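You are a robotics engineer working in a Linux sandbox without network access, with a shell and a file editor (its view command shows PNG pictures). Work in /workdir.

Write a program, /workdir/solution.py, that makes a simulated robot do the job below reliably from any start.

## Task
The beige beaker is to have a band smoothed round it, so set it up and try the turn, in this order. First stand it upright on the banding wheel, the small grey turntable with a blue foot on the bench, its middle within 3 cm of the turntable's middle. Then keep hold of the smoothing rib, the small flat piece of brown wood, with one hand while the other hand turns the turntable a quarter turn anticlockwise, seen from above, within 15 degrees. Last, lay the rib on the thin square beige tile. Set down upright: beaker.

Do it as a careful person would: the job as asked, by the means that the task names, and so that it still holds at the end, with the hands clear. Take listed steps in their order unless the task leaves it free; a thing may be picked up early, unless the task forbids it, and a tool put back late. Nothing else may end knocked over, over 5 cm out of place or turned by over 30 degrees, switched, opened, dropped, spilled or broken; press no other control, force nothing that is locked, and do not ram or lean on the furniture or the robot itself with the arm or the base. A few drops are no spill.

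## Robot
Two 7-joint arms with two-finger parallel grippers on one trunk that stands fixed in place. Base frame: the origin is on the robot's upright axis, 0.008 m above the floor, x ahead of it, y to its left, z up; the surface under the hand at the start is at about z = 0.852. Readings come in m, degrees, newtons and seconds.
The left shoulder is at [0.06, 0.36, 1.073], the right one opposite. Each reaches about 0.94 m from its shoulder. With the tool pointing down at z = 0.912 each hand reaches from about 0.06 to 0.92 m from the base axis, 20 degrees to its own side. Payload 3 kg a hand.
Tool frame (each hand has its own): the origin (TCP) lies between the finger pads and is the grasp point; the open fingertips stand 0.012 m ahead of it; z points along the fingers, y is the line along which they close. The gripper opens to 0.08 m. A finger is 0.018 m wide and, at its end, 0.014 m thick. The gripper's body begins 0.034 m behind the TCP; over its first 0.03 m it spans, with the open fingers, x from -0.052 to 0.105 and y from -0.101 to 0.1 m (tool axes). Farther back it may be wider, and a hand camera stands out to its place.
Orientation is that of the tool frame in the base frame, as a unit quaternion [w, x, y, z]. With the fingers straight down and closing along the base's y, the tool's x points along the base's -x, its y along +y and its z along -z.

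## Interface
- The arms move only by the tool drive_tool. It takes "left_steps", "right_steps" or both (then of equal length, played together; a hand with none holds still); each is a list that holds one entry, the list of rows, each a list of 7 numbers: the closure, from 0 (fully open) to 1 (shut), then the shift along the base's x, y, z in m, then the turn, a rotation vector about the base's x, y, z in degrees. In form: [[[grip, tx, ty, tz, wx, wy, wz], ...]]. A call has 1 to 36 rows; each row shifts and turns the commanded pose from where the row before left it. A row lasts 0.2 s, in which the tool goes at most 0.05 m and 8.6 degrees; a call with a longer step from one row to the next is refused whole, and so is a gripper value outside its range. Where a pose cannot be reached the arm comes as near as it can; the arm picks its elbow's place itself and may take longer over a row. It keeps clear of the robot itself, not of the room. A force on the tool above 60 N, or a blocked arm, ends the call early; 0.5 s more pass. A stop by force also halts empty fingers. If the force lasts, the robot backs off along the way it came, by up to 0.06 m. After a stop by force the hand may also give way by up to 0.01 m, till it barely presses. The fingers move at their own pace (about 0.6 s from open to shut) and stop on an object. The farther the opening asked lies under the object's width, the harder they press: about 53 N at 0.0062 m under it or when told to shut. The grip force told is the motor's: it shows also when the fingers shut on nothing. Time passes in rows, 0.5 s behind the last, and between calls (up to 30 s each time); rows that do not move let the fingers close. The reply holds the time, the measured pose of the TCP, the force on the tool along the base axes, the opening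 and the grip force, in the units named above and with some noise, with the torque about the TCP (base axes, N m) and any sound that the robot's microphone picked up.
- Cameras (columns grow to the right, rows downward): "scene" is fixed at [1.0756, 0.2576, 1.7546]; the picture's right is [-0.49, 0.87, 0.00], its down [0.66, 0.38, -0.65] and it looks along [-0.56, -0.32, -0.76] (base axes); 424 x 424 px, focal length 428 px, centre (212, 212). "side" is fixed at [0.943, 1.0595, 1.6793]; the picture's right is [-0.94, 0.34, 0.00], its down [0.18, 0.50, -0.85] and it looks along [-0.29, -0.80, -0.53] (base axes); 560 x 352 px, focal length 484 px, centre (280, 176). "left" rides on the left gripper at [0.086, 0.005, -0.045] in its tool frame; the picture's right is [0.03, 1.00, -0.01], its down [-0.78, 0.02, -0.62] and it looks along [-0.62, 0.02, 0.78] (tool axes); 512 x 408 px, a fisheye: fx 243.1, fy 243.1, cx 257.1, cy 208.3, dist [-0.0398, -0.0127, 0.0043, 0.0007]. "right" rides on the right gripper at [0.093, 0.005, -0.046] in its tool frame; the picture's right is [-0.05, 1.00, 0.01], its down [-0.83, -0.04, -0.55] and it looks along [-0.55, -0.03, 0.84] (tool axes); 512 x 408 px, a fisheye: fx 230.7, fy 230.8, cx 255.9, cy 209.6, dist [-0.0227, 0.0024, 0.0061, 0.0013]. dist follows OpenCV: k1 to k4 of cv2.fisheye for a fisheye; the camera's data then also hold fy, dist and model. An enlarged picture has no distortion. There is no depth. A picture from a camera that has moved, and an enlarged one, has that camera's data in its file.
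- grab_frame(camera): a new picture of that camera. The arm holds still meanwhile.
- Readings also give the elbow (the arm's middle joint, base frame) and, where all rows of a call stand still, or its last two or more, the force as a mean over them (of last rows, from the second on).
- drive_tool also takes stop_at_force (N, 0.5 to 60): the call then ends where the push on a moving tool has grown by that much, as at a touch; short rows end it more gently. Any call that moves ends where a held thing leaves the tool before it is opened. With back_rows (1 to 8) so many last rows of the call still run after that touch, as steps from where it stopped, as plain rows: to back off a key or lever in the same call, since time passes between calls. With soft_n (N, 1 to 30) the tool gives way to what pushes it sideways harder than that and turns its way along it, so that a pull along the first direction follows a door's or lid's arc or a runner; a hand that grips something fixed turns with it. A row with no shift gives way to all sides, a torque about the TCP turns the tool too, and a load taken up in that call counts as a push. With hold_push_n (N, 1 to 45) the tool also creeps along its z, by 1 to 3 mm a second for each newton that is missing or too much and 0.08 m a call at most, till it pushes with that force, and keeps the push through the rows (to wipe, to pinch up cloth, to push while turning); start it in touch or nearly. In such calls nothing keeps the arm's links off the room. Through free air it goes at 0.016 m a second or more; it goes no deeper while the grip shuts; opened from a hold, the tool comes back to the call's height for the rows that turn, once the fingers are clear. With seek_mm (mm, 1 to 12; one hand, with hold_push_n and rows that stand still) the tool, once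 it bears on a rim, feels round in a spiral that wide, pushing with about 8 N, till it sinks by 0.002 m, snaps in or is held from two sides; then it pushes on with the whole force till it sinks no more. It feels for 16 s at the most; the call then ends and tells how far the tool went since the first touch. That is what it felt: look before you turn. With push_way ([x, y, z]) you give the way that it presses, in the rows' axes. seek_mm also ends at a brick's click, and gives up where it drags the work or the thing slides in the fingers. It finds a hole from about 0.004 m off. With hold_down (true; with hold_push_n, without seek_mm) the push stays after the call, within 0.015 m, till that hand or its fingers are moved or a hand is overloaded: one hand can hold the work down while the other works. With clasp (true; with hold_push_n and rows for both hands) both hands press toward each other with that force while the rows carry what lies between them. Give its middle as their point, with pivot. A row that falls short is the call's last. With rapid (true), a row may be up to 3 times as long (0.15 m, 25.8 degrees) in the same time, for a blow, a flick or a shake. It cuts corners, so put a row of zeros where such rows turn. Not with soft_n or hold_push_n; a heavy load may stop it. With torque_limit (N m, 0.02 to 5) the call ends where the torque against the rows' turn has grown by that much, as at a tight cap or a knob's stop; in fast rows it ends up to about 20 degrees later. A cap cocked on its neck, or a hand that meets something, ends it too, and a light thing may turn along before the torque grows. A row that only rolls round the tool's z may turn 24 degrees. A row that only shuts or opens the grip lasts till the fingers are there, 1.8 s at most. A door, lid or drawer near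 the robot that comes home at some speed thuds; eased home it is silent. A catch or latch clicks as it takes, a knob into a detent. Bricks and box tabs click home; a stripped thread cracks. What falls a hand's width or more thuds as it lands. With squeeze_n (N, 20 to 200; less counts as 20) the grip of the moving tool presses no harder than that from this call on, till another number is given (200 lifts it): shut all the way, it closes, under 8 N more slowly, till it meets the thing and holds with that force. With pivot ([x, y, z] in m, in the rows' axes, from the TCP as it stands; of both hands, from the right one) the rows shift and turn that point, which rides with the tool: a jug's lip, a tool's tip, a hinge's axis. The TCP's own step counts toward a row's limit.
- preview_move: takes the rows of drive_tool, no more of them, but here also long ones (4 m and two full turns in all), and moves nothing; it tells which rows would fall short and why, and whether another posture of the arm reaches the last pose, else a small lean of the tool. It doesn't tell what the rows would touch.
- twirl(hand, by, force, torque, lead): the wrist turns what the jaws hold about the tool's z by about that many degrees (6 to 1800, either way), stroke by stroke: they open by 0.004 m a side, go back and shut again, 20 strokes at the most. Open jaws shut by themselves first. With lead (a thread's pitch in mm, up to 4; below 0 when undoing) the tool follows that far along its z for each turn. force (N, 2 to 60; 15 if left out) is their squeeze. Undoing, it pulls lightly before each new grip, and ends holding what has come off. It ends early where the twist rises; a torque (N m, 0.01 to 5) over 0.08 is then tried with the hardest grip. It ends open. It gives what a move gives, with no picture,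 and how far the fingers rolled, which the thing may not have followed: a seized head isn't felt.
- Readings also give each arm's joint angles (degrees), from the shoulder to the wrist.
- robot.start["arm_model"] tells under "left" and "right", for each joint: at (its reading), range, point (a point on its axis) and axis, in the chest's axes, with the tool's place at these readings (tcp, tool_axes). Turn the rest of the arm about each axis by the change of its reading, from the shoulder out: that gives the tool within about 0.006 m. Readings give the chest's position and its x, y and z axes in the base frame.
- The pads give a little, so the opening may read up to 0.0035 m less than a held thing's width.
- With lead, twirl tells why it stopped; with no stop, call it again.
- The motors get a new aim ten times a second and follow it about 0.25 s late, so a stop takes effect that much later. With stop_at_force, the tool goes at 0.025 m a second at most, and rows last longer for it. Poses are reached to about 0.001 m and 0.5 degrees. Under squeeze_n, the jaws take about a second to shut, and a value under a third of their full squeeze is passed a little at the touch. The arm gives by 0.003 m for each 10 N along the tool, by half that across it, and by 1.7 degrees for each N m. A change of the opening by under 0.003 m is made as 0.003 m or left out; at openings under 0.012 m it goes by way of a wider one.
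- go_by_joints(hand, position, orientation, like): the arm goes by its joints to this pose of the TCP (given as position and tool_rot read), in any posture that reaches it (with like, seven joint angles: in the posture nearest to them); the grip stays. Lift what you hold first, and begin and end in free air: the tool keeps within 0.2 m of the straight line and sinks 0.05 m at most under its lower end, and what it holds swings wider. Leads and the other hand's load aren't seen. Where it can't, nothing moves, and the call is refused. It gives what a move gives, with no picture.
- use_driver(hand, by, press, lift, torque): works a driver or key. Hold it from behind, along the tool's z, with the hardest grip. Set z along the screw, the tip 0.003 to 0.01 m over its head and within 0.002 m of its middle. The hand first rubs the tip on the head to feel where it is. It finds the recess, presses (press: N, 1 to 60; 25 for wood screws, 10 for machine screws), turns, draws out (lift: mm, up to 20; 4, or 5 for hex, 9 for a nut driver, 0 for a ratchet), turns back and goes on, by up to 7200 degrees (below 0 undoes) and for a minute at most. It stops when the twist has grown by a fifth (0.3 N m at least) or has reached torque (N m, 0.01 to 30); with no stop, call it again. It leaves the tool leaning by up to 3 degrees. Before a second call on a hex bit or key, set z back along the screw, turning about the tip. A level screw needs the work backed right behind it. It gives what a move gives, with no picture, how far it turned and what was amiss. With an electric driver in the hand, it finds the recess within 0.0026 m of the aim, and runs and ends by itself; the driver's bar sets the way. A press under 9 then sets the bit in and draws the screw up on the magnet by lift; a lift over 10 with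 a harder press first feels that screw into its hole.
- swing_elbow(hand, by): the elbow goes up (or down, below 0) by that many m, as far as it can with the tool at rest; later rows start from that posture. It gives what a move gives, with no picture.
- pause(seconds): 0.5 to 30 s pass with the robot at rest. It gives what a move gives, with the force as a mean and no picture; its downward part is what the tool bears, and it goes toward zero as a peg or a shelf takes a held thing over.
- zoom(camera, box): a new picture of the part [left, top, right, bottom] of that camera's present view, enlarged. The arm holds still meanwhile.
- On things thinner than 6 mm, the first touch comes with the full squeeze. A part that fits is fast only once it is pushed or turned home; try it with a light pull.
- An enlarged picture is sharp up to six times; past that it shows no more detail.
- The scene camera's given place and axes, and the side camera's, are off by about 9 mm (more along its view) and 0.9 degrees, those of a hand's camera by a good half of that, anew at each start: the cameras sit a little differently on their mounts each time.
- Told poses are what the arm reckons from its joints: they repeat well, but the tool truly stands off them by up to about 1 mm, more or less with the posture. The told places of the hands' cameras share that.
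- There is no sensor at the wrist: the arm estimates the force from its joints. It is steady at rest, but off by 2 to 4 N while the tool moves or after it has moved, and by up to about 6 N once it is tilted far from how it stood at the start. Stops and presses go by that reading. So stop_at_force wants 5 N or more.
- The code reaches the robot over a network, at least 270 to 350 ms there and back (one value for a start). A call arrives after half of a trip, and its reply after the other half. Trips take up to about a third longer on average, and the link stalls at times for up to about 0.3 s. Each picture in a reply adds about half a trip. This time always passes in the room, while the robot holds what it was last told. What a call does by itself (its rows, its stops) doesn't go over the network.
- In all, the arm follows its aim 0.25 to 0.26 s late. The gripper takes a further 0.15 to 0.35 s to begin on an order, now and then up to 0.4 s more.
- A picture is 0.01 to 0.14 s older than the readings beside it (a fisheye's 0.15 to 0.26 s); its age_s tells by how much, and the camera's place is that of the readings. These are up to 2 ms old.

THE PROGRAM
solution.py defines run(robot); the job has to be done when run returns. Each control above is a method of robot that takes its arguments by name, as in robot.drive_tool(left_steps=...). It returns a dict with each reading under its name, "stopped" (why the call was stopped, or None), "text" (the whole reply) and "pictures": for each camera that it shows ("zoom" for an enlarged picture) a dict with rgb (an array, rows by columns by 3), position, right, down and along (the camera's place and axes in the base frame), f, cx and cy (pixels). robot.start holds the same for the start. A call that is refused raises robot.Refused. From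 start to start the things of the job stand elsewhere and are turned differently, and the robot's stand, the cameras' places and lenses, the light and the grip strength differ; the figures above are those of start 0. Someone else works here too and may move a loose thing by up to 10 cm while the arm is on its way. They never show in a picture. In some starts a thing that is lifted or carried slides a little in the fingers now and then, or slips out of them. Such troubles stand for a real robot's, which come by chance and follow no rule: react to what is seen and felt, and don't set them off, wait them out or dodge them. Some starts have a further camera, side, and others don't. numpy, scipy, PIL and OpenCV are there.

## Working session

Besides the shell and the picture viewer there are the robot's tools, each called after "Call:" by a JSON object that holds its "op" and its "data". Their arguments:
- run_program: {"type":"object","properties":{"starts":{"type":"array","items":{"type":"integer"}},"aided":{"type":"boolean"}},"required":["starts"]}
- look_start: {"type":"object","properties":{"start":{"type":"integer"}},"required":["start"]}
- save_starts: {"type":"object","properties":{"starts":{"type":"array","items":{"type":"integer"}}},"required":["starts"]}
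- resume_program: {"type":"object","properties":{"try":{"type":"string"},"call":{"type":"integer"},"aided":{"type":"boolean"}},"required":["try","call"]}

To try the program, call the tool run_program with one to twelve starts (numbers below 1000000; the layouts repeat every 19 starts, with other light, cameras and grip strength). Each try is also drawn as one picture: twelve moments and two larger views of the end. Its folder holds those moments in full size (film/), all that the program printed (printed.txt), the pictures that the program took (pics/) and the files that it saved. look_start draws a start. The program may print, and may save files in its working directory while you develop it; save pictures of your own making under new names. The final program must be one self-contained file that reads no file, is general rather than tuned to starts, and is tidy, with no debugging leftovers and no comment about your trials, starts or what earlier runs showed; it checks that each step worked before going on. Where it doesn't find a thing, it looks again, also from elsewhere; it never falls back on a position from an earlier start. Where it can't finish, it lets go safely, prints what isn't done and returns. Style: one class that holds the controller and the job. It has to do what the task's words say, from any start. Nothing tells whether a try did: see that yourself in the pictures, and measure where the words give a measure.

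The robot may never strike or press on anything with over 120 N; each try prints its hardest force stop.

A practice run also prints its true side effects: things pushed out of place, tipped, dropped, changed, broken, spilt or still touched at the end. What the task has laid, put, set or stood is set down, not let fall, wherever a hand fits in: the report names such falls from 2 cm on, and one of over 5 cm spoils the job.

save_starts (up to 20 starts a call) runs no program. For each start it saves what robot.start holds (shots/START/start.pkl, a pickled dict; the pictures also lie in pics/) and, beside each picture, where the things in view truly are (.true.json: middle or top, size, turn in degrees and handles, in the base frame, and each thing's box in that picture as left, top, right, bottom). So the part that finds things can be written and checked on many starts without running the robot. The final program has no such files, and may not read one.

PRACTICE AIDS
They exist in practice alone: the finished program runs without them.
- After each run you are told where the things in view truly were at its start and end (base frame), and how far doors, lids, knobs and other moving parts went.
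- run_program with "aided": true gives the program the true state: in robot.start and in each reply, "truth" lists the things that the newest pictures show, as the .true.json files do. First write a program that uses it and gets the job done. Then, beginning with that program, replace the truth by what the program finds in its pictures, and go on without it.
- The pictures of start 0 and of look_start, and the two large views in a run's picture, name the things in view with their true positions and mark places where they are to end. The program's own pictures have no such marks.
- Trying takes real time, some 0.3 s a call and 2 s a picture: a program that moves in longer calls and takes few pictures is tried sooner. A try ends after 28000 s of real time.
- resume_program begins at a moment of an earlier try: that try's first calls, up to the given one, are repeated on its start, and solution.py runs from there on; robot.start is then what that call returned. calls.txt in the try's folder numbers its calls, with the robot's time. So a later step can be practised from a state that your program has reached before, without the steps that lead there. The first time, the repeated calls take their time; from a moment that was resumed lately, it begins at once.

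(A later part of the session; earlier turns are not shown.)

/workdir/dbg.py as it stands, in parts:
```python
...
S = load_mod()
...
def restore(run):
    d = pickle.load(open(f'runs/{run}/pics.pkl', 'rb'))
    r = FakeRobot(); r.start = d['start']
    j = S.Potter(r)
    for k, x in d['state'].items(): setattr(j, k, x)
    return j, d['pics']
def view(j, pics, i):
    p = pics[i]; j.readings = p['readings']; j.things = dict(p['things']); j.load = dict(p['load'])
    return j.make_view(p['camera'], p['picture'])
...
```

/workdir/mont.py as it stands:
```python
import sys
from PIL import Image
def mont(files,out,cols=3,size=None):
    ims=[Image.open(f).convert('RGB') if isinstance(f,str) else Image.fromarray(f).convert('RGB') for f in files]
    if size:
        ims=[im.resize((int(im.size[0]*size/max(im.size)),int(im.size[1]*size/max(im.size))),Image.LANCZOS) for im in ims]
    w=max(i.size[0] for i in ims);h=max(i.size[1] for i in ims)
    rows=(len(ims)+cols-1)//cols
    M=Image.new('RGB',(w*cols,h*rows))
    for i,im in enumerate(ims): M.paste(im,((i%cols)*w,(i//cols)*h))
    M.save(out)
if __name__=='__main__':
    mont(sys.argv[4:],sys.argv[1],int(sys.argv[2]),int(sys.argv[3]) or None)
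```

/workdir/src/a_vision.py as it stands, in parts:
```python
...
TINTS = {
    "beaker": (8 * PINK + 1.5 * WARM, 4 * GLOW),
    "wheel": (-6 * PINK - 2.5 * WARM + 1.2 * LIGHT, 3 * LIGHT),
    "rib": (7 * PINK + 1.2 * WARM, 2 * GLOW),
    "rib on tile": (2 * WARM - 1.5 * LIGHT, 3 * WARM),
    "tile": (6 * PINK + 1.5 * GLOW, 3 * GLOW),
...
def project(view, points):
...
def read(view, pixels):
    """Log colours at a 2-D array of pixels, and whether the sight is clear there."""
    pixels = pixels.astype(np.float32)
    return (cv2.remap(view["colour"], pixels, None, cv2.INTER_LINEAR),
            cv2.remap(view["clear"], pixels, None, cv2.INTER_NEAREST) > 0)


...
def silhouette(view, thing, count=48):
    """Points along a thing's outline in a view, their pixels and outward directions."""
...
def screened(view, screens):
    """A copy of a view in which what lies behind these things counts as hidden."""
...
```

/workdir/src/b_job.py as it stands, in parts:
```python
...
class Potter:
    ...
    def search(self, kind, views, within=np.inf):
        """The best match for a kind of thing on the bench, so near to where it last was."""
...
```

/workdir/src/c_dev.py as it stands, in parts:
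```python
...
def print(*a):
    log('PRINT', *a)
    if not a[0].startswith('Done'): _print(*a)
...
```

Call:
{"op": "run_program", "data": {"starts": [0,1,2,3,5,6], "aided": true}}

```text
start 0: the program ran to its end; ended at 171 s after 82 calls; force stops 0; side effects: none; picture: runs/006_start0/film.png
truly, at the start (base frame, m): biscuit beaker middle [0.429, -0.266, 0.9], turned 168.0 degrees; banding wheel top [0.787, -0.196, 0.915], turned -73.0 degrees; wooden rib middle [0.584, 0.334, 0.855], turned 127.0 degrees; banding wheel top middle [0.787, -0.196, 0.908], turned to -0.0 degrees (shut 0.0, open 360.0); large biscuit tile middle [0.441, 0.023, 0.857], turned 103.0 degrees; wooden paddle middle [0.703, 0.112, 0.859], turned -28.0 degrees; slim clay bottle middle [0.846, 0.373, 0.981]
truly, at the end (base frame, m): biscuit beaker middle [0.787, -0.195, 0.963], turned -164.0 degrees; banding wheel top [0.787, -0.196, 0.915], turned 18.0 degrees; wooden rib middle [0.44, 0.024, 0.866], turned 136.0 degrees; banding wheel top middle [0.787, -0.196, 0.908], turned to 91.7 degrees (shut 0.0, open 360.0); large biscuit tile middle [0.441, 0.023, 0.857], turned 103.0 degrees
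truly, parts that move: banding wheel top turns from 0 (shut) to 360 (open) degrees: -0 at the start, -0.2 to 92.6 on the way, 91.7 at the end; tile drawer slides from 0 (shut) to 320 (open) mm: 0 at the start, 0 to 0 on the way, 0 at the end
The beaker has left the right hand.

start 1: the program ran to its end; ended at 175 s after 76 calls; force stops 0; side effects: none; picture: runs/006_start1/film.png
truly, at the start (base frame, m): biscuit beaker middle [0.354, 0.004, 0.909], turned -31.0 degrees; banding wheel top [0.777, -0.201, 0.925], turned -82.0 degrees; wooden rib middle [0.541, 0.346, 0.864], turned -149.0 degrees; banding wheel top middle [0.777, -0.201, 0.917], turned to -0.0 degrees (shut 0.0, open 360.0); large biscuit tile middle [0.593, -0.077, 0.867], turned -93.0 degrees; wooden paddle middle [0.702, 0.151, 0.869], turned -37.0 degrees; banding wheel middle [0.777, -0.201, 0.882], turned -82.0 degrees; slim clay bottle middle [0.872, 0.371, 0.991]
truly, at the end (base frame, m): biscuit beaker middle [0.777, -0.2, 0.972], turned 20.0 degrees; banding wheel top [0.777, -0.201, 0.925], turned 11.0 degrees; wooden rib middle [0.592, -0.074, 0.875], turned 136.0 degrees; banding wheel top middle [0.777, -0.201, 0.917], turned to 92.3 degrees (shut 0.0, open 360.0); large biscuit tile middle [0.593, -0.077, 0.867], turned -93.0 degrees
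truly, parts that move: banding wheel top turns from 0 (shut) to 360 (open) degrees: -0 at the start, -1.8 to 92.4 on the way, 92.3 at the end; tile drawer slides from 0 (shut) to 320 (open) mm: 0 at the start, 0 to 0 on the way, 0 at the end; stamp drawer slides from 0 (shut) to 320 (open) mm: 51.5 at the start, 51.5 to 51.5 on the way, 51.5 at the end

start 2: the program ran to its end; ended at 218 s after 104 calls; force stops 0; side effects: none; picture: runs/006_start2/film.png
truly, at the start (base frame, m): biscuit beaker middle [0.337, 0.193, 0.906], turned -135.0 degrees; banding wheel top [0.783, -0.083, 0.921], turned -95.0 degrees; wooden rib middle [0.406, 0.328, 0.861], turned -15.0 degrees; banding wheel top middle [0.783, -0.083, 0.914], turned to -0.0 degrees (shut 0.0, open 360.0); large biscuit tile middle [0.509, -0.069, 0.863], turned 113.0 degrees; wooden paddle middle [0.676, 0.236, 0.866], turned 16.0 degrees; slim clay bottle middle [0.826, 0.479, 0.987]; banding wheel middle [0.783, -0.083, 0.879], turned -95.0 degrees
truly, at the end (base frame, m): biscuit beaker middle [0.783, -0.083, 0.969], turned -91.0 degrees; banding wheel top [0.783, -0.083, 0.921], turned -5.0 degrees; wooden rib middle [0.509, -0.07, 0.872], turned -44.0 degrees; banding wheel top middle [0.783, -0.083, 0.914], turned to 90.4 degrees (shut 0.0, open 360.0); large biscuit tile middle [0.509, -0.069, 0.863], turned 113.0 degrees; grey clay ball middle [0.595, 0.801, 0.888]
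truly, parts that move: banding wheel top turns from 0 (shut) to 360 (open) degrees: -0 at the start, -0.4 to 90.4 on the way, 90.4 at the end
The beaker has left the right hand.
The rib has left the left hand.
The rib has left the left hand.

start 3: the program ran to its end; ended at 152 s after 70 calls; force stops 0; side effects: none; picture: runs/006_start3/film.png
truly, at the start (base frame, m): biscuit beaker middle [0.297, -0.252, 0.9], turned -131.0 degrees; banding wheel top [0.73, -0.235, 0.916], turned -84.0 degrees; wooden rib middle [0.525, 0.331, 0.856], turned -116.0 degrees; banding wheel top middle [0.73, -0.235, 0.908], turned to -0.0 degrees (shut 0.0, open 360.0); large biscuit tile middle [0.54, -0.123, 0.858], turned -21.0 degrees; banding wheel middle [0.73, -0.235, 0.874], turned -84.0 degrees; wooden paddle middle [0.765, 0.102, 0.861], turned 29.0 degrees; slim clay bottle middle [0.835, 0.331, 0.982]
truly, at the end (base frame, m): biscuit beaker middle [0.731, -0.234, 0.964], turned -99.0 degrees; banding wheel top [0.73, -0.235, 0.916], turned 9.0 degrees; wooden rib middle [0.539, -0.122, 0.867], turned 136.0 degrees; banding wheel top middle [0.73, -0.235, 0.908], turned to 92.7 degrees (shut 0.0, open 360.0); large biscuit tile middle [0.541, -0.124, 0.858], turned -21.0 degrees
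truly, parts that move: banding wheel top turns from 0 (shut) to 360 (open) degrees: -0 at the start, -0 to 92.7 on the way, 92.7 at the end; tile drawer slides from 0 (shut) to 320 (open) mm: 0 at the start, 0 to 0 on the way, 0 at the end; stamp drawer slides from 0 (shut) to 320 (open) mm: 0 at the start, 0 to 0 on the way, 0 at the end

start 5: the program ran to its end; ended at 168 s after 82 calls; force stops 0; side effects: none; picture: runs/006_start5/film.png
truly, at the start (base frame, m): biscuit beaker middle [0.354, -0.108, 0.913], turned -173.0 degrees; banding wheel top [0.785, -0.228, 0.929], turned -100.0 degrees; wooden rib middle [0.359, 0.335, 0.868], turned -159.0 degrees; banding wheel top middle [0.785, -0.228, 0.921], turned to -0.0 degrees (shut 0.0, open 360.0); large biscuit tile middle [0.62, -0.163, 0.871], turned -5.0 degrees; slim clay bottle middle [0.886, 0.331, 0.995]; wooden paddle middle [0.807, 0.102, 0.873], turned 19.0 degrees
truly, at the end (base frame, m): biscuit beaker middle [0.783, -0.228, 0.977], turned -32.0 degrees; banding wheel top [0.785, -0.228, 0.929], turned -7.0 degrees; wooden rib middle [0.611, -0.164, 0.88], turned 165.0 degrees; banding wheel top middle [0.785, -0.228, 0.921], turned to 92.3 degrees (shut 0.0, open 360.0); large biscuit tile middle [0.621, -0.164, 0.871], turned -5.0 degrees; banding wheel middle [0.785, -0.228, 0.886], turned -100.0 degrees; round throwing sponge middle [0.921, -0.045, 0.88]; wooden paddle middle [0.807, 0.102, 0.873], turned 19.0 degrees; tile drawer middle [0.414, -0.071, 0.735], slid to 0.0622 (shut 0.0, open 0.32)
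truly, parts that move: banding wheel top turns from 0 (shut) to 360 (open) degrees: -0 at the start, -0.8 to 92.3 on the way, 92.3 at the end; tile drawer slides from 0 (shut) to 320 (open) mm: 62.2 at the start, 62.2 to 62.2 on the way, 62.2 at the end; stamp drawer slides from 0 (shut) to 320 (open) mm: 0 at the start, 0 to 0 on the way, 0 at the end
The beaker has left the right hand.

start 6: the program ran to its end; ended at 362 s after 181 calls; force stops 0; side effects: biscuit beaker was let fall 4 cm into its place; picture: runs/006_start6/film.png
truly, at the start (base frame, m): biscuit beaker middle [0.425, 0.021, 0.912], turned 31.0 degrees; banding wheel top [0.719, -0.306, 0.928], turned -74.0 degrees; wooden rib middle [0.529, 0.312, 0.867], turned -160.0 degrees; banding wheel top middle [0.719, -0.306, 0.92], turned to -0.0 degrees (shut 0.0, open 360.0); large biscuit tile middle [0.618, -0.136, 0.87], turned 166.0 degrees; wooden paddle middle [0.726, 0.042, 0.872], turned -14.0 degrees; banding wheel middle [0.719, -0.306, 0.885], turned -74.0 degrees
truly, at the end (base frame, m): biscuit beaker middle [0.537, -0.107, 0.918], turned 146.0 degrees; banding wheel top [0.719, -0.306, 0.928], turned -74.0 degrees; wooden rib middle [0.529, 0.312, 0.867], turned -160.0 degrees; banding wheel top middle [0.719, -0.306, 0.92], turned to -0.0 degrees (shut 0.0, open 360.0); large biscuit tile middle [0.619, -0.136, 0.87], turned 166.0 degrees; grey clay ball middle [0.643, 0.608, 0.894]
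truly, parts that move: banding wheel top turns from 0 (shut) to 360 (open) degrees: -0 at the start, -0 to -0 on the way, -0 at the end
The beaker has left the right hand.
Stopped, because no hand can get at the beaker. Not done: stand the beaker on the wheel; turn the wheel while holding the rib; lay the rib on the tile; check that it all holds.
```

```bash
cd /workdir && for s in 0 1 2 3 5; do echo "== $s"; grep -A12 '####' runs/006_start$s/log.txt | grep -v travel | cut -c1-150; done | head -70; echo; grep -v "travel\|Done" runs/006_start6/log.txt | sed -n '9,$p' | cut -c1-150 | head -90
```

```text
== 0
#### forced drop beaker [0.497 -0.222 1.042 -24 0 45]
54 search beaker 0.1800 -> <beaker [0.503, -0.198, 0.901] yaw-30 lean0 s0.99 sc0.92> p11,12,13 TRUE d=[-1, 2, 1] yaw134.0 tilt0
54  choose right -> plan[0.512 -0.232 0.930 15 0 5]
60  confirm beaker -> True <beaker [0.503, -0.199, 0.901] yaw-34 lean0 s0.99 sc1.00> p14 TRUE d=[-1, 1, 1] yaw134.0 tilt0
65  feel right [0.512 -0.232 0.930 15 0 5] 0.0060 -> True [0.512 -0.232 0.929 15 0 5]
67  set_fingers right 0 -> 0.0070
69 grasp right beaker rim_grasps -> True
69  choose right -> plan[0.777 -0.228 0.990 -15 0 5]
73  confirm wheel -> True <wheel [0.787, -0.194, 0.912] yaw-13 lean0 s1.00 sc0.94> p15 TRUE d=[0, 2, 4] yaw-0.0 tilt
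77  feel right [0.778 -0.228 0.976 -15 0 5] 0.0360 -> True [0.778 -0.229 0.992 -15 0 5]
79  set_fingers right 0.0290 -> 0.0291
== 1
#### forced drop beaker [0.547 -0.037 1.051 50 0 -45]
70  choose right -> plan[0.778 -0.235 1.001 0 -0 5]
75  confirm wheel -> True <wheel [0.779, -0.2, 0.923] yaw-10 lean0 s1.00 sc0.97> p17 TRUE d=[2, 1, 6] yaw-0.0 tilt
80  feel right [0.778 -0.235 0.987 0 -0 5] 0.0360 -> True [0.778 -0.235 1.010 -0 0 5]
82  set_fingers right 0.0271 -> 0.0269
83  confirm beaker -> True <beaker [0.778, -0.2, 0.972] yaw-63 lean0 s1.00 sc1.00> p18 TRUE d=[0, 1, 0] yaw-74.0 tilt0
83 put right middle wheel -> True
PRINT Done: stand the beaker on the wheel.
89  choose left -> plan[0.541 0.347 0.873 31 0 0]
94  confirm rib -> True <rib [0.541, 0.347, 0.864] yaw-149 lean0 s0.99 sc0.98> p19 TRUE d=[0, 1, 0] yaw-149.0 tilt0
== 2
#### forced drop beaker [0.469 0.113 1.049 68 0 -45]
55 search beaker 0.1800 -> <beaker [0.491, 0.103, 0.907] yaw-13 lean0 s1.00 sc0.84> p11,12,13 TRUE d=[-3, 0, 1] yaw-108.0 tilt0
55  choose right -> plan[0.516 0.078 0.937 45 0 5]
61  confirm beaker -> True <beaker [0.492, 0.103, 0.907] yaw-29 lean0 s0.99 sc1.00> p14 TRUE d=[-2, 0, 1] yaw-108.0 tilt0
66  feel right [0.517 0.079 0.937 45 0 5] 0.0060 -> True [0.517 0.079 0.936 45 -0 5]
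68  set_fingers right 0 -> 0.0074
70 grasp right beaker rim_grasps -> True
70  choose right -> plan[0.765 -0.112 0.997 -30 0 5]
75  confirm wheel -> True <wheel [0.783, -0.082, 0.92] yaw-17 lean0 s1.00 sc1.00> p15 TRUE d=[0, 1, 6] yaw-0.0 tilt
80  feel right [0.765 -0.112 0.983 -30 0 5] 0.0360 -> True [0.765 -0.112 0.999 -30 -0 5]
81  set_fingers right 0.0290 -> 0.0292
== 3
#### forced drop beaker [0.419 -0.308 1.042 92 0 -45]
57  choose right -> plan[0.741 -0.269 0.991 15 0 5]
62  confirm wheel -> True <wheel [0.731, -0.236, 0.913] yaw16 lean0 s1.01 sc0.70> p14 TRUE d=[1, -1, 5] yaw-0.0 tilt
66  feel right [0.740 -0.270 0.977 15 0 5] 0.0360 -> True [0.741 -0.269 1.001 15 -0 5]
67  set_fingers right 0.0291 -> 0.0292
69  confirm beaker -> True <beaker [0.733, -0.235, 0.962] yaw-84 lean0 s1.01 sc0.90> p15 TRUE d=[2, 1, -2] yaw169.0 tilt0
69 put right middle wheel -> True
PRINT Done: stand the beaker on the wheel.
74  choose left -> plan[0.524 0.333 0.864 63 0 0]
79  confirm rib -> True <rib [0.525, 0.334, 0.855] yaw-117 lean0 s1.00 sc0.96> p16 TRUE d=[0, 3, -1] yaw-116.0 tilt0
== 5
#### forced drop beaker [0.416 -0.110 1.057 66 0 45]
53 search beaker 0.1800 -> <beaker [0.385, -0.097, 0.915] yaw8 lean0 s1.01 sc0.76> p11,12,13 TRUE d=[-2, -1, 2] yaw-125.0 tilt0
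53  choose right -> plan[0.360 -0.072 0.944 45 0 -5]
59  confirm beaker -> False <beaker [0.385, -0.097, 0.915] yaw8 lean0 s1.01 sc0.76> p14 TRUE d=[-16, 85, 2] yaw-125.0 tilt0
59  search beaker 0.1800 -> <beaker [0.399, -0.182, 0.915] yaw17 lean0 s1.00 sc0.70> p14,15,16 TRUE d=[-2, 0, 2] yaw-125.0 tilt0
59 grasp right beaker rim_grasps -> False
59  choose right -> plan[0.381 -0.151 0.944 30 0 -5]
63  confirm beaker -> True <beaker [0.4, -0.183, 0.915] yaw-14 lean0 s1.00 sc0.90> p17 TRUE d=[-1, -1, 2] yaw-125.0 tilt0
69  feel right [0.382 -0.152 0.944 30 0 -5] 0.0060 -> True [0.382 -0.152 0.943 30 0 -5]
71  set_fingers right 0 -> 0.0070
72 grasp right beaker rim_grasps -> True

37  set_fingers right 0 -> 0.0049
38 grasp right beaker rim_grasps -> True
PRINT The beaker has left the right hand.
51 set_fingers right 0 -> 0.0000
#### forced drop beaker [0.554 -0.121 1.056 146 0 -45]
55 search beaker 0.1800 -> <beaker [0.531, -0.106, 0.914] yaw-19 lean0 s1.00 sc0.53> p11,12,13 TRUE d=[-6, 1, -4] yaw146.0 tilt14
55 search beaker inf -> <beaker [0.985, 0.404, 0.901] yaw10 lean85 s1.00 sc0.63> p11,12,13 TRUE d=[448, 511, -17] yaw146.0 tilt14
65 search beaker 0.1800 -> <beaker [0.53, -0.105, 0.914] yaw-23 lean0 s1.00 sc0.51> p11,14,15,16 TRUE d=[-7, 2, -4] yaw146.0 tilt14
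65 search beaker inf -> <beaker [0.986, 0.405, 0.901] yaw7 lean85 s1.00 sc0.61> p11,14,15,16 TRUE d=[449, 512, -17] yaw146.0 tilt14
72 search beaker 0.1800 -> <beaker [0.528, -0.104, 0.914] yaw-0 lean0 s1.00 sc0.58> p11,14,17,18,19 TRUE d=[-9, 3, -4] yaw146.0 tilt14
72  choose right -> plan[0.511 -0.074 0.943 30 0 -5]
82  confirm beaker -> False <beaker [0.528, -0.104, 0.914] yaw-0 lean0 s1.00 sc0.58> p20 TRUE d=[-9, 3, -4] yaw146.0 tilt14
82  search beaker 0.1800 -> <beaker [0.54, -0.104, 0.914] yaw-7 lean0 s1.00 sc0.37> p20,21,22 TRUE d=[3, 3, -4] yaw146.0 tilt14
82  search beaker inf -> <beaker [0.987, 0.406, 0.901] yaw5 lean85 s1.00 sc0.59> p20,21,22 TRUE d=[450, 513, -17] yaw146.0 tilt14
91  search beaker 0.1800 -> <beaker [0.532, -0.102, 0.914] yaw-10 lean0 s1.01 sc0.46> p20,23,24,25 TRUE d=[-5, 5, -4] yaw146.0 tilt14
91  search beaker inf -> <beaker [0.985, 0.4, 0.901] yaw-142 lean85 s1.00 sc0.59> p20,23,24,25 TRUE d=[448, 507, -17] yaw146.0 tilt14
98  search beaker 0.1800 -> <beaker [0.528, -0.104, 0.914] yaw11 lean0 s1.00 sc0.52> p20,23,26,27,28 TRUE d=[-9, 3, -4] yaw146.0 tilt14
98  search beaker inf -> <beaker [0.528, -0.104, 0.914] yaw11 lean0 s1.00 sc0.52> p20,23,26,27,28 TRUE d=[-9, 3, -4] yaw146.0 tilt14
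108  search beaker 0.1800 -> <beaker [0.528, -0.104, 0.914] yaw-40 lean0 s1.00 sc0.57> p23,26,29,30,31 TRUE d=[-9, 3, -4] yaw146.0 tilt14
108 grasp right beaker rim_grasps -> False
108  choose right -> plan[0.510 -0.073 0.943 30 0 -5]
115  confirm beaker -> False <beaker [0.528, -0.104, 0.914] yaw-40 lean0 s1.00 sc0.57> p32 TRUE d=[-9, 3, -4] yaw146.0 tilt14
115  search beaker 0.1800 -> <beaker [0.541, -0.104, 0.914] yaw7 lean0 s1.00 sc0.34> p32,33,34 TRUE d=[4, 3, -4] yaw146.0 tilt14
115  search beaker inf -> <beaker [0.988, 0.405, 0.901] yaw4 lean85 s1.00 sc0.61> p32,33,34 TRUE d=[451, 512, -17] yaw146.0 tilt14
124  search beaker 0.1800 -> <beaker [0.533, -0.102, 0.914] yaw29 lean0 s1.01 sc0.40> p32,35,36,37 TRUE d=[-4, 5, -4] yaw146.0 tilt14
124  search beaker inf -> <beaker [0.987, 0.406, 0.901] yaw5 lean85 s1.00 sc0.59> p32,35,36,37 TRUE d=[450, 513, -17] yaw146.0 tilt14
131  search beaker 0.1800 -> <beaker [0.528, -0.104, 0.914] yaw-30 lean0 s1.01 sc0.51> p32,35,38,39,40 TRUE d=[-9, 3, -4] yaw146.0 tilt14
131  search beaker inf -> <beaker [0.528, -0.104, 0.914] yaw-30 lean0 s1.01 sc0.51> p32,35,38,39,40 TRUE d=[-9, 3, -4] yaw146.0 tilt14
141  search beaker 0.1800 -> <beaker [0.528, -0.104, 0.914] yaw-32 lean0 s1.00 sc0.56> p35,38,41,42,43 TRUE d=[-9, 3, -4] yaw146.0 tilt14
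141 grasp right beaker rim_grasps -> False
141  choose right -> plan[0.510 -0.073 0.943 30 0 -5]
148  confirm beaker -> False <beaker [0.528, -0.104, 0.914] yaw-32 lean0 s1.00 sc0.56> p44 TRUE d=[-9, 3, -4] yaw146.0 tilt14
148  search beaker 0.1800 -> <beaker [0.539, -0.104, 0.914] yaw20 lean0 s1.01 sc0.39> p44,45,46 TRUE d=[2, 3, -4] yaw146.0 tilt14
148  search beaker inf -> <beaker [0.987, 0.405, 0.901] yaw6 lean85 s1.00 sc0.66> p44,45,46 TRUE d=[450, 512, -17] yaw146.0 tilt14
157  search beaker 0.1800 -> <beaker [0.532, -0.102, 0.914] yaw-14 lean0 s1.01 sc0.44> p44,47,48,49 TRUE d=[-5, 5, -4] yaw146.0 tilt14
157  search beaker inf -> <beaker [0.986, 0.406, 0.901] yaw-176 lean85 s1.00 sc0.59> p44,47,48,49 TRUE d=[449, 513, -17] yaw146.0 tilt14
164  search beaker 0.1800 -> <beaker [0.528, -0.104, 0.914] yaw30 lean0 s1.01 sc0.50> p44,47,50,51,52 TRUE d=[-9, 3, -4] yaw146.0 tilt14
164  search beaker inf -> <beaker [0.528, -0.104, 0.914] yaw30 lean0 s1.01 sc0.50> p44,47,50,51,52 TRUE d=[-9, 3, -4] yaw146.0 tilt14
174  search beaker 0.1800 -> <beaker [0.528, -0.104, 0.914] yaw-7 lean0 s1.01 sc0.55> p47,50,53,54,55 TRUE d=[-9, 3, -4] yaw146.0 tilt14
174 grasp right beaker rim_grasps -> False
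174  choose right -> plan[0.510 -0.073 0.943 30 0 -5]
181  confirm beaker -> False <beaker [0.528, -0.104, 0.914] yaw-7 lean0 s1.01 sc0.55> p56 TRUE d=[-9, 3, -4] yaw146.0 tilt14
181  search beaker 0.1800 -> <beaker [0.539, -0.104, 0.914] yaw-2 lean0 s1.01 sc0.40> p56,57,58 TRUE d=[2, 3, -4] yaw146.0 tilt14
181  search beaker inf -> <beaker [0.986, 0.406, 0.901] yaw-176 lean85 s1.01 sc0.61> p56,57,58 TRUE d=[449, 513, -17] yaw146.0 tilt14
189  search beaker 0.1800 -> <beaker [0.532, -0.102, 0.914] yaw-29 lean0 s1.01 sc0.45> p56,59,60,61 TRUE d=[-5, 5, -4] yaw146.0 tilt14
189  search beaker inf -> <beaker [0.987, 0.405, 0.901] yaw5 lean85 s1.01 sc0.61> p56,59,60,61 TRUE d=[450, 512, -17] yaw146.0 tilt14
196  search beaker 0.1800 -> <beaker [0.528, -0.104, 0.914] yaw1 lean0 s1.01 sc0.51> p56,59,62,63,64 TRUE d=[-9, 3, -4] yaw146.0 tilt14
196  search beaker inf -> <beaker [0.528, -0.104, 0.914] yaw1 lean0 s1.01 sc0.51> p56,59,62,63,64 TRUE d=[-9, 3, -4] yaw146.0 tilt14
206  search beaker 0.1800 -> <beaker [0.528, -0.104, 0.914] yaw-13 lean0 s1.01 sc0.54> p59,62,65,66,67 TRUE d=[-9, 3, -4] yaw146.0 tilt14
206 grasp right beaker rim_grasps -> False
206  choose right -> plan[0.510 -0.073 0.943 30 0 -5]
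214  confirm beaker -> False <beaker [0.528, -0.104, 0.914] yaw-13 lean0 s1.01 sc0.54> p68 TRUE d=[-9, 3, -4] yaw146.0 tilt14
214  search beaker 0.1800 -> <beaker [0.54, -0.104, 0.914] yaw-0 lean0 s1.01 sc0.38> p68,69,70 TRUE d=[3, 3, -4] yaw146.0 tilt14
214  search beaker inf -> <beaker [0.987, 0.405, 0.901] yaw5 lean85 s1.01 sc0.61> p68,69,70 TRUE d=[450, 512, -17] yaw146.0 tilt14
222  search beaker 0.1800 -> <beaker [0.532, -0.102, 0.914] yaw-15 lean0 s1.01 sc0.42> p68,71,72,73 TRUE d=[-5, 5, -4] yaw146.0 tilt14
222  search beaker inf -> <beaker [0.986, 0.406, 0.901] yaw-176 lean85 s1.01 sc0.61> p68,71,72,73 TRUE d=[449, 513, -17] yaw146.0 tilt14
229  search beaker 0.1800 -> <beaker [0.528, -0.104, 0.914] yaw31 lean0 s1.01 sc0.50> p68,71,74,75,76 TRUE d=[-9, 3, -4] yaw146.0 tilt14
229  search beaker inf -> <beaker [0.528, -0.104, 0.914] yaw31 lean0 s1.01 sc0.50> p68,71,74,75,76 TRUE d=[-9, 3, -4] yaw146.0 tilt14
239  search beaker 0.1800 -> <beaker [0.528, -0.104, 0.914] yaw-5 lean0 s1.01 sc0.54> p71,74,77,78,79 TRUE d=[-9, 3, -4] yaw146.0 tilt14
239 grasp right beaker rim_grasps -> False
239  choose right -> plan[0.510 -0.073 0.943 30 0 -5]
246  confirm beaker -> False <beaker [0.528, -0.104, 0.914] yaw-5 lean0 s1.01 sc0.54> p80 TRUE d=[-9, 3, -4] yaw146.0 tilt14
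246  search beaker 0.1800 -> <beaker [0.538, -0.104, 0.914] yaw20 lean0 s1.01 sc0.38> p80,81,82 TRUE d=[1, 3, -4] yaw146.0 tilt14
246  search beaker inf -> <beaker [0.985, 0.405, 0.901] yaw9 lean85 s1.01 sc0.53> p80,81,82 TRUE d=[448, 512, -17] yaw146.0 tilt14
255  search beaker 0.1800 -> <beaker [0.533, -0.102, 0.914] yaw-1 lean0 s1.01 sc0.44> p80,83,84,85 TRUE d=[-4, 5, -4] yaw146.0 tilt14
255  search beaker inf -> <beaker [0.985, 0.4, 0.901] yaw-141 lean85 s1.01 sc0.61> p80,83,84,85 TRUE d=[448, 507, -17] yaw146.0 tilt14
262  search beaker 0.1800 -> <beaker [0.528, -0.104, 0.914] yaw-37 lean0 s1.01 sc0.49> p80,83,86,87,88 TRUE d=[-9, 3, -4] yaw146.0 tilt14
262  search beaker inf -> <beaker [0.528, -0.104, 0.914] yaw-37 lean0 s1.01 sc0.49> p80,83,86,87,88 TRUE d=[-9, 3, -4] yaw146.0 tilt14
272  search beaker 0.1800 -> <beaker [0.528, -0.104, 0.914] yaw-8 lean0 s1.01 sc0.53> p83,86,89,90,91 TRUE d=[-9, 3, -4] yaw146.0 tilt14
272 grasp right beaker rim_grasps -> False
272  choose right -> plan[0.510 -0.073 0.943 30 0 -5]
279  confirm beaker -> False <beaker [0.528, -0.104, 0.914] yaw-8 lean0 s1.01 sc0.53> p92 TRUE d=[-9, 3, -4] yaw146.0 tilt14
279  search beaker 0.1800 -> <beaker [0.54, -0.105, 0.914] yaw18 lean0 s1.01 sc0.36> p92,93,94 TRUE d=[3, 2, -4] yaw146.0 tilt14
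279  search beaker inf -> <beaker [0.988, 0.405, 0.901] yaw4 lean85 s1.01 sc0.59> p92,93,94 TRUE d=[451, 512, -17] yaw146.0 tilt14
287  search beaker 0.1800 -> <beaker [0.532, -0.102, 0.914] yaw-4 lean0 s1.01 sc0.45> p92,95,96,97 TRUE d=[-5, 5, -4] yaw146.0 tilt14
287  search beaker inf -> <beaker [0.986, 0.406, 0.901] yaw-175 lean85 s1.01 sc0.57> p92,95,96,97 TRUE d=[449, 513, -17] yaw146.0 tilt14
295  search beaker 0.1800 -> <beaker [0.528, -0.104, 0.914] yaw31 lean0 s1.01 sc0.52> p92,95,98,99,100 TRUE d=[-9, 3, -4] yaw146.0 tilt14
295  search beaker inf -> <beaker [0.528, -0.104, 0.914] yaw31 lean0 s1.01 sc0.52> p92,95,98,99,100 TRUE d=[-9, 3, -4] yaw146.0 tilt14
306  search beaker 0.1800 -> <beaker [0.528, -0.104, 0.914] yaw-7 lean0 s1.01 sc0.56> p95,98,101,102,103 TRUE d=[-9, 3, -4] yaw146.0 tilt14
306 grasp right beaker rim_grasps -> False
306  choose right -> plan[0.510 -0.073 0.943 30 0 -5]
313  confirm beaker -> False <beaker [0.528, -0.104, 0.914] yaw-7 lean0 s1.01 sc0.56> p104 TRUE d=[-9, 3, -4] yaw146.0 tilt14
313  search beaker 0.1800 -> <beaker [0.539, -0.104, 0.914] yaw21 lean0 s1.01 sc0.40> p104,105,106 TRUE d=[2, 3, -4] yaw146.0 tilt14
313  search beaker inf -> <beaker [0.986, 0.405, 0.902] yaw8 lean85 s1.01 sc0.57> p104,105,106 TRUE d=[449, 512, -16] yaw146.0 tilt14
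321  search beaker 0.1800 -> <beaker [0.532, -0.102, 0.914] yaw-52 lean0 s1.01 sc0.42> p104,107,108,109 TRUE d=[-5, 5, -4] yaw146.0 tilt14
321  search beaker inf -> <beaker [0.987, 0.405, 0.902] yaw5 lean85 s1.01 sc0.59> p104,107,108,109 TRUE d=[450, 512, -16] yaw146.0 tilt14
328  search beaker 0.1800 -> <beaker [0.528, -0.104, 0.914] yaw37 lean0 s1.01 sc0.49> p104,107,110,111,112 TRUE d=[-9, 3, -4] yaw146.0 tilt14
328  search beaker inf -> <beaker [0.528, -0.104, 0.914] yaw37 lean0 s1.01 sc0.49> p104,107,110,111,112 TRUE d=[-9, 3, -4] yaw146.0 tilt14
338  search beaker 0.1800 -> <beaker [0.528, -0.104, 0.914] yaw-13 lean0 s1.01 sc0.55> p107,110,113,114,115 TRUE d=[-9, 3, -4] yaw146.0 tilt14
338 grasp right beaker rim_grasps -> False
```

```bash
cd /workdir && sed -n '/stand the beaker/,$p' runs/006_start2/log.txt | cut -c1-165 | head -48
```

```text
PRINT Done: stand the beaker on the wheel.
89   travel right [0.380 -0.600 1.189 -20 0 0] -> True [-13 -31 -19 130 -10  80  -8]
89  choose left -> plan[0.403 0.329 0.871 -16 0 0]
94  travel left [0.403 0.329 0.926 -16 0 0] -> True [ -2 -21   8 165   5  36 -14]
94  confirm rib -> True <rib [0.405, 0.329, 0.862] yaw-16 lean0 s1.00 sc0.98> p17 TRUE d=[-1, 1, 1] yaw-15.0 tilt0
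100  feel left [0.405 0.329 0.857 -16 0 0] 0.0185 -> True [0.405 0.328 0.870 -16 -0 0]
103  set_fingers left 0 -> 0.0485
105 grasp left rib edge_grasps -> True
110  travel right [0.708 -0.111 1.065 21 0 0] -> True [17 27  5 82 -2 71  1]
110  confirm beaker -> True <beaker [0.781, -0.082, 0.969] yaw-118 lean0 s0.99 sc0.79> p18 TRUE d=[-1, 1, 0] yaw179.0 tilt0
110  confirm wheel -> True <wheel [0.782, -0.082, 0.92] yaw-11 lean0 s1.00 sc0.85> p18 TRUE d=[-1, 1, 6] yaw-0.4 tilt
110 wheel_angle -> 0.0000 TRUE d=[-1, 1, 6] yaw-0.4 tilt
110  choose right -> plan[0.695 -0.043 0.935 -24 -19 0]
115  travel right [0.695 -0.043 0.965 -24 -19 0] -> True [ 33  29  -5  98 -18  43  65]
115  confirm wheel -> True <wheel [0.786, -0.083, 0.92] yaw-17 lean0 s1.00 sc0.75> p19 TRUE d=[3, 0, 6] yaw-0.4 tilt
119  feel right [0.695 -0.043 0.923 -24 -19 0] 0.0200 -> True [0.694 -0.043 0.936 -24 -19 0]
128 stroke 90.0000 -> None
132  travel right [0.711 -0.111 1.065 21 0 0] -> True [  4  29  23  81 -11  72   6]
132  confirm beaker -> True <beaker [0.782, -0.082, 0.969] yaw-127 lean0 s0.99 sc0.71> p20 TRUE d=[-1, 1, 0] yaw-91.0 tilt0
132  confirm wheel -> True <wheel [0.782, -0.082, 0.92] yaw-22 lean0 s1.00 sc0.94> p20 TRUE d=[-1, 1, 6] yaw90.4 tilt
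132 wheel_angle -> 90.0000 TRUE d=[-1, 1, 6] yaw90.4 tilt
PRINT Done: turn the wheel while holding the rib.
138 travel right [0.380 -0.600 1.189 -20 0 0] -> True [-33 -29  -4 130  -2  79 -15]
138  choose left -> plan[0.507 -0.069 0.882 -45 -0 0]
PRINT The rib has left the left hand.
     !! stopped in row 6 (left hand):the held thing left the tool; the commanded pose is now the measured one [0.453 0.265 0.912 -21 0 0]
141  travel left [0.507 -0.069 0.912 -45 -0 0] -> False [  2  -8  12 155   3  33 -10]
141 put left near_middle tile -> False
143 search rib 0.1800 -> <rib [0.427, 0.299, 0.862] yaw-20 lean0 s1.00 sc0.87> p21,22,23 TRUE d=[-2, 1, 1] yaw-19.0 tilt0
143  choose left -> plan[0.427 0.299 0.871 -20 0 0]
148  travel left [0.427 0.299 0.926 -20 0 0] -> True [  1 -16   9 160   4  36 -13]
148  confirm rib -> True <rib [0.428, 0.299, 0.862] yaw-19 lean0 s1.00 sc0.98> p24 TRUE d=[-1, 1, 1] yaw-19.0 tilt0
154  feel left [0.428 0.299 0.857 -19 0 0] 0.0185 -> True [0.428 0.299 0.871 -20 0 0]
157  set_fingers left 0 -> 0.0485
159 grasp left rib edge_grasps -> True
159  choose left -> plan[0.507 -0.068 0.882 -45 0 0]
     !! stopped in row 5 (left hand):the held thing left the tool; the commanded pose is now the measured one [0.464 0.244 0.912 -24 1 0]
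161  travel left [0.507 -0.068 0.912 -45 0 0] -> False [  4  -5  13 152   1  34  -9]
161 put left near_middle tile -> False
161  choose left -> plan[0.507 -0.068 0.882 -45 0 0]
PRINT The rib has left the left hand.
165  travel left [0.507 -0.068 0.912 -45 0 0] -> False [ 24  25  22 110 -13  47   8]
165 put left near_middle tile -> False
167 search rib 0.1800 -> <rib [0.433, 0.277, 0.862] yaw-20 lean0 s1.00 sc0.84> p25,26,27 TRUE d=[-6, 0, 1] yaw-18.0 tilt0
167  choose left -> plan[0.433 0.277 0.871 -20 0 0]
174  travel left [0.433 0.277 0.926 -20 0 0] -> True [  5 -14   8 158   3  36  -9]
174  confirm rib -> True <rib [0.438, 0.277, 0.862] yaw-19 lean0 s1.00 sc0.96> p28 TRUE d=[-1, 0, 1] yaw-18.0 tilt0
180  feel left [0.438 0.277 0.857 -19 0 0] 0.0185 -> True [0.438 0.276 0.871 -19 0 0]
```

```bash
cd /workdir && cat > t23.py <<'EOF'
from dbg import *
import glob, collections
def levels(view, thing, tints, reach=0.006):
    rim, pixels, outward = S.silhouette(view, thing)
    gain = ((S.project(view, rim + 1e-4 * np.eye(3)[:, None]) - pixels) * outward).sum(-1).T / 1e-4
    density = np.linalg.norm(gain, axis=1) + 1e-6
    stride = np.maximum(reach * density, 5) / 12
    along = stride[:, None] * np.arange(-12, 13)
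    colour, clear = S.read(view, pixels[:, None] + along[..., None] * outward[:, None])
    seen = clear[:, 8:17].all(1)
    if seen.sum() < 12: return None
    level = colour @ tints[0]
    inner, outer = (level[seen, part][clear[seen, part]] for part in (slice(9), slice(16, 25)))
    return np.percentile(inner, 55) - np.percentile(outer, 45)
st = collections.defaultdict(list)
for run in sorted(glob.glob('runs/00[56]_*')):
    j, pics = restore(run[5:])
    th = pics[10]['things']
    vs = [view(j, pics, i) for i in range(10)]
    for v in vs:
        for k, t in th.items():
            l = levels(v, t, S.TINTS[k])
            if l is not None: st[k, v['camera'] in S.SIDE].append(l)
    j.things = dict(th)
    # rivals: hide the true thing
    for k in ('beaker', 'rib', 'tile'):
        for sub in ([v for v in vs if v['camera'] not in S.SIDE], vs):
            r = j.search(k, [S.screened(v, [th[k]]) for v in sub])
            print(run[5:], k, len(sub), np.round(r['at'],2), round(r['score'],2), [None if (l:=levels(v, r, S.TINTS[k])) is None else round(float(l),1) for v in sub][:4])
for k, x in sorted(st.items()): print(k, np.round(np.percentile(x, [0, 5, 50, 95, 100]), 2))
EOF
python3 t23.py
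```

```text
005_start13 beaker 2 [ 0.8  -0.08  0.9 ] 0.37 [1.2, 0.9]
005_start13 beaker 10 [0.8  0.63 0.9 ] 0.35 [0.3, None, 0.3, None]
005_start13 rib 2 [ 0.82 -0.05  0.86] 0.49 [0.9, 0.9]
005_start13 rib 10 [ 0.8  -0.04  0.86] 0.49 [0.8, 0.8, 0.8, 0.8]
005_start13 tile 2 [0.37 0.09 0.87] 0.4 [None, 0.7]
005_start13 tile 10 [0.54 0.19 0.87] 0.29 [0.1, 0.1, 0.1, 0.1]
005_start4 beaker 2 [1.   0.58 0.91] 0.62 [None, 7.2]
005_start4 beaker 10 [1.01 0.58 0.91] 0.41 [None, 1.2, None, 7.3]
005_start4 rib 2 [0.99 0.64 0.87] 0.34 [None, 5.2]
005_start4 rib 10 [0.71 0.07 0.87] 0.49 [0.6, 0.4, 0.8, 0.7]
005_start4 tile 2 [0.99 0.6  0.88] 0.38 [None, 6.0]
005_start4 tile 10 [0.99 0.62 0.88] 0.4 [None, 1.4, 4.5, 5.8]
005_start8 beaker 2 [0.5  0.09 0.9 ] 0.47 [0.8, 0.8]
005_start8 beaker 10 [0.73 0.69 0.9 ] 0.22 [None, None, 0.3, None]
005_start8 rib 2 [0.42 0.09 0.87] 0.5 [0.7, 0.7]
005_start8 rib 10 [0.66 0.56 0.87] 0.56 [4.1, None, 2.8, 3.7]
005_start8 tile 2 [ 0.39 -0.2   0.87] 0.28 [0.4, 0.4]
005_start8 tile 10 [0.54 0.46 0.87] 0.31 [0.0, None, 0.1, 0.0]
006_start0 beaker 2 [0.47 0.04 0.89] 0.43 [0.9, 0.7]
006_start0 beaker 10 [0.77 0.71 0.9 ] 0.48 [None, None, 1.0, None]
006_start0 rib 2 [0.47 0.04 0.86] 0.49 [0.7, 0.6]
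006_start0 rib 10 [0.66 0.51 0.86] 0.52 [7.4, 2.9, 3.2, 5.2]
006_start0 tile 2 [ 0.38 -0.3   0.86] 0.36 [0.5, 0.5]
006_start0 tile 10 [0.64 0.54 0.86] 0.36 [None, 2.2, 0.1, 0.6]
006_start1 beaker 2 [ 0.61 -0.04  0.9 ] 0.42 [0.8, 0.8]
006_start1 beaker 10 [0.77 0.68 0.9 ] 0.31 [None, None, 0.1, None]
006_start1 rib 2 [ 0.58 -0.04  0.86] 0.49 [0.7, 0.6]
006_start1 rib 10 [ 0.56 -0.06  0.86] 0.49 [0.6, 0.3, 0.5, 0.5]
006_start1 tile 2 [0.55 0.31 0.87] 0.27 [0.1, 0.1]
006_start1 tile 10 [0.69 0.56 0.87] 0.33 [None, 1.6, 0.2, None]
006_start2 beaker 2 [ 0.54 -0.07  0.89] 0.55 [0.7, 1.0]
006_start2 beaker 10 [0.94 0.66 0.89] 0.46 [None, None, None, 6.7]
006_start2 rib 2 [ 0.52 -0.1   0.86] 0.48 [0.8, 0.8]
006_start2 rib 10 [0.98 0.69 0.86] 0.53 [None, None, None, 7.4]
006_start2 tile 2 [0.92 0.68 0.86] 0.35 [None, 0.9]
006_start2 tile 10 [0.94 0.69 0.86] 0.31 [None, None, None, 2.6]
006_start3 beaker 2 [0.57 0.32 0.89] 0.42 [0.5, None]
006_start3 beaker 10 [0.78 0.67 0.9 ] 0.39 [None, None, 1.5, None]
006_start3 rib 2 [ 0.51 -0.1   0.85] 0.45 [0.6, 0.5]
006_start3 rib 10 [ 0.5  -0.12  0.85] 0.45 [0.6, 0.6, 0.8, 0.8]
006_start3 tile 2 [0.56 0.33 0.86] 0.31 [0.1, None]
006_start3 tile 10 [0.78 0.71 0.86] 0.26 [None, None, 0.3, None]
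006_start5 beaker 2 [0.36 0.34 0.9 ] 0.5 [1.0, 0.9]
006_start5 beaker 10 [0.85 0.67 0.9 ] 0.29 [None, 2.1, 0.7, None]
006_start5 rib 2 [ 0.58 -0.17  0.87] 0.39 [0.5, 0.4]
006_start5 rib 10 [ 0.59 -0.15  0.87] 0.48 [0.6, 0.7, 0.6, 0.6]
006_start5 tile 2 [0.36 0.3  0.87] 0.36 [0.1, 0.2]
006_start5 tile 10 [0.36 0.3  0.87] 0.27 [0.1, 0.0, 0.1, 0.2]
006_start6 beaker 2 [0.99 0.41 0.9 ] 0.61 [None, 5.7]
006_start6 beaker 10 [ 0.58 -0.16  0.93] 0.11 [0.0, 0.7, 0.5, 0.2]
006_start6 rib 2 [0.99 0.41 0.87] 0.4 [None, 4.9]
006_start6 rib 10 [ 0.62 -0.1   0.87] 0.46 [0.6, 0.5, 0.5, 0.5]
006_start6 tile 2 [1.04 0.42 0.87] 0.32 [None, 3.8]
006_start6 tile 10 [0.97 0.45 0.87] 0.21 [None, -0.0, None, 1.7]
('beaker', False) [0.29 0.34 0.87 1.19 1.52]
('beaker', True) [0.37 0.62 0.92 1.28 1.35]
('bottle', False) [0.3  0.37 0.93 1.04 1.06]
('bottle', True) [0.38 0.54 0.89 1.08 1.19]
('rib', False) [0.76 0.83 1.02 1.24 1.32]
('rib', True) [0.67 0.68 1.   1.15 1.21]
('tile', False) [0.96 0.97 1.15 1.3  1.45]
('tile', True) [0.91 0.98 1.12 1.29 1.35]
('wheel', False) [0.74 0.85 1.07 1.36 1.56]
('wheel', True) [0.37 0.57 1.01 1.34 1.45]
```

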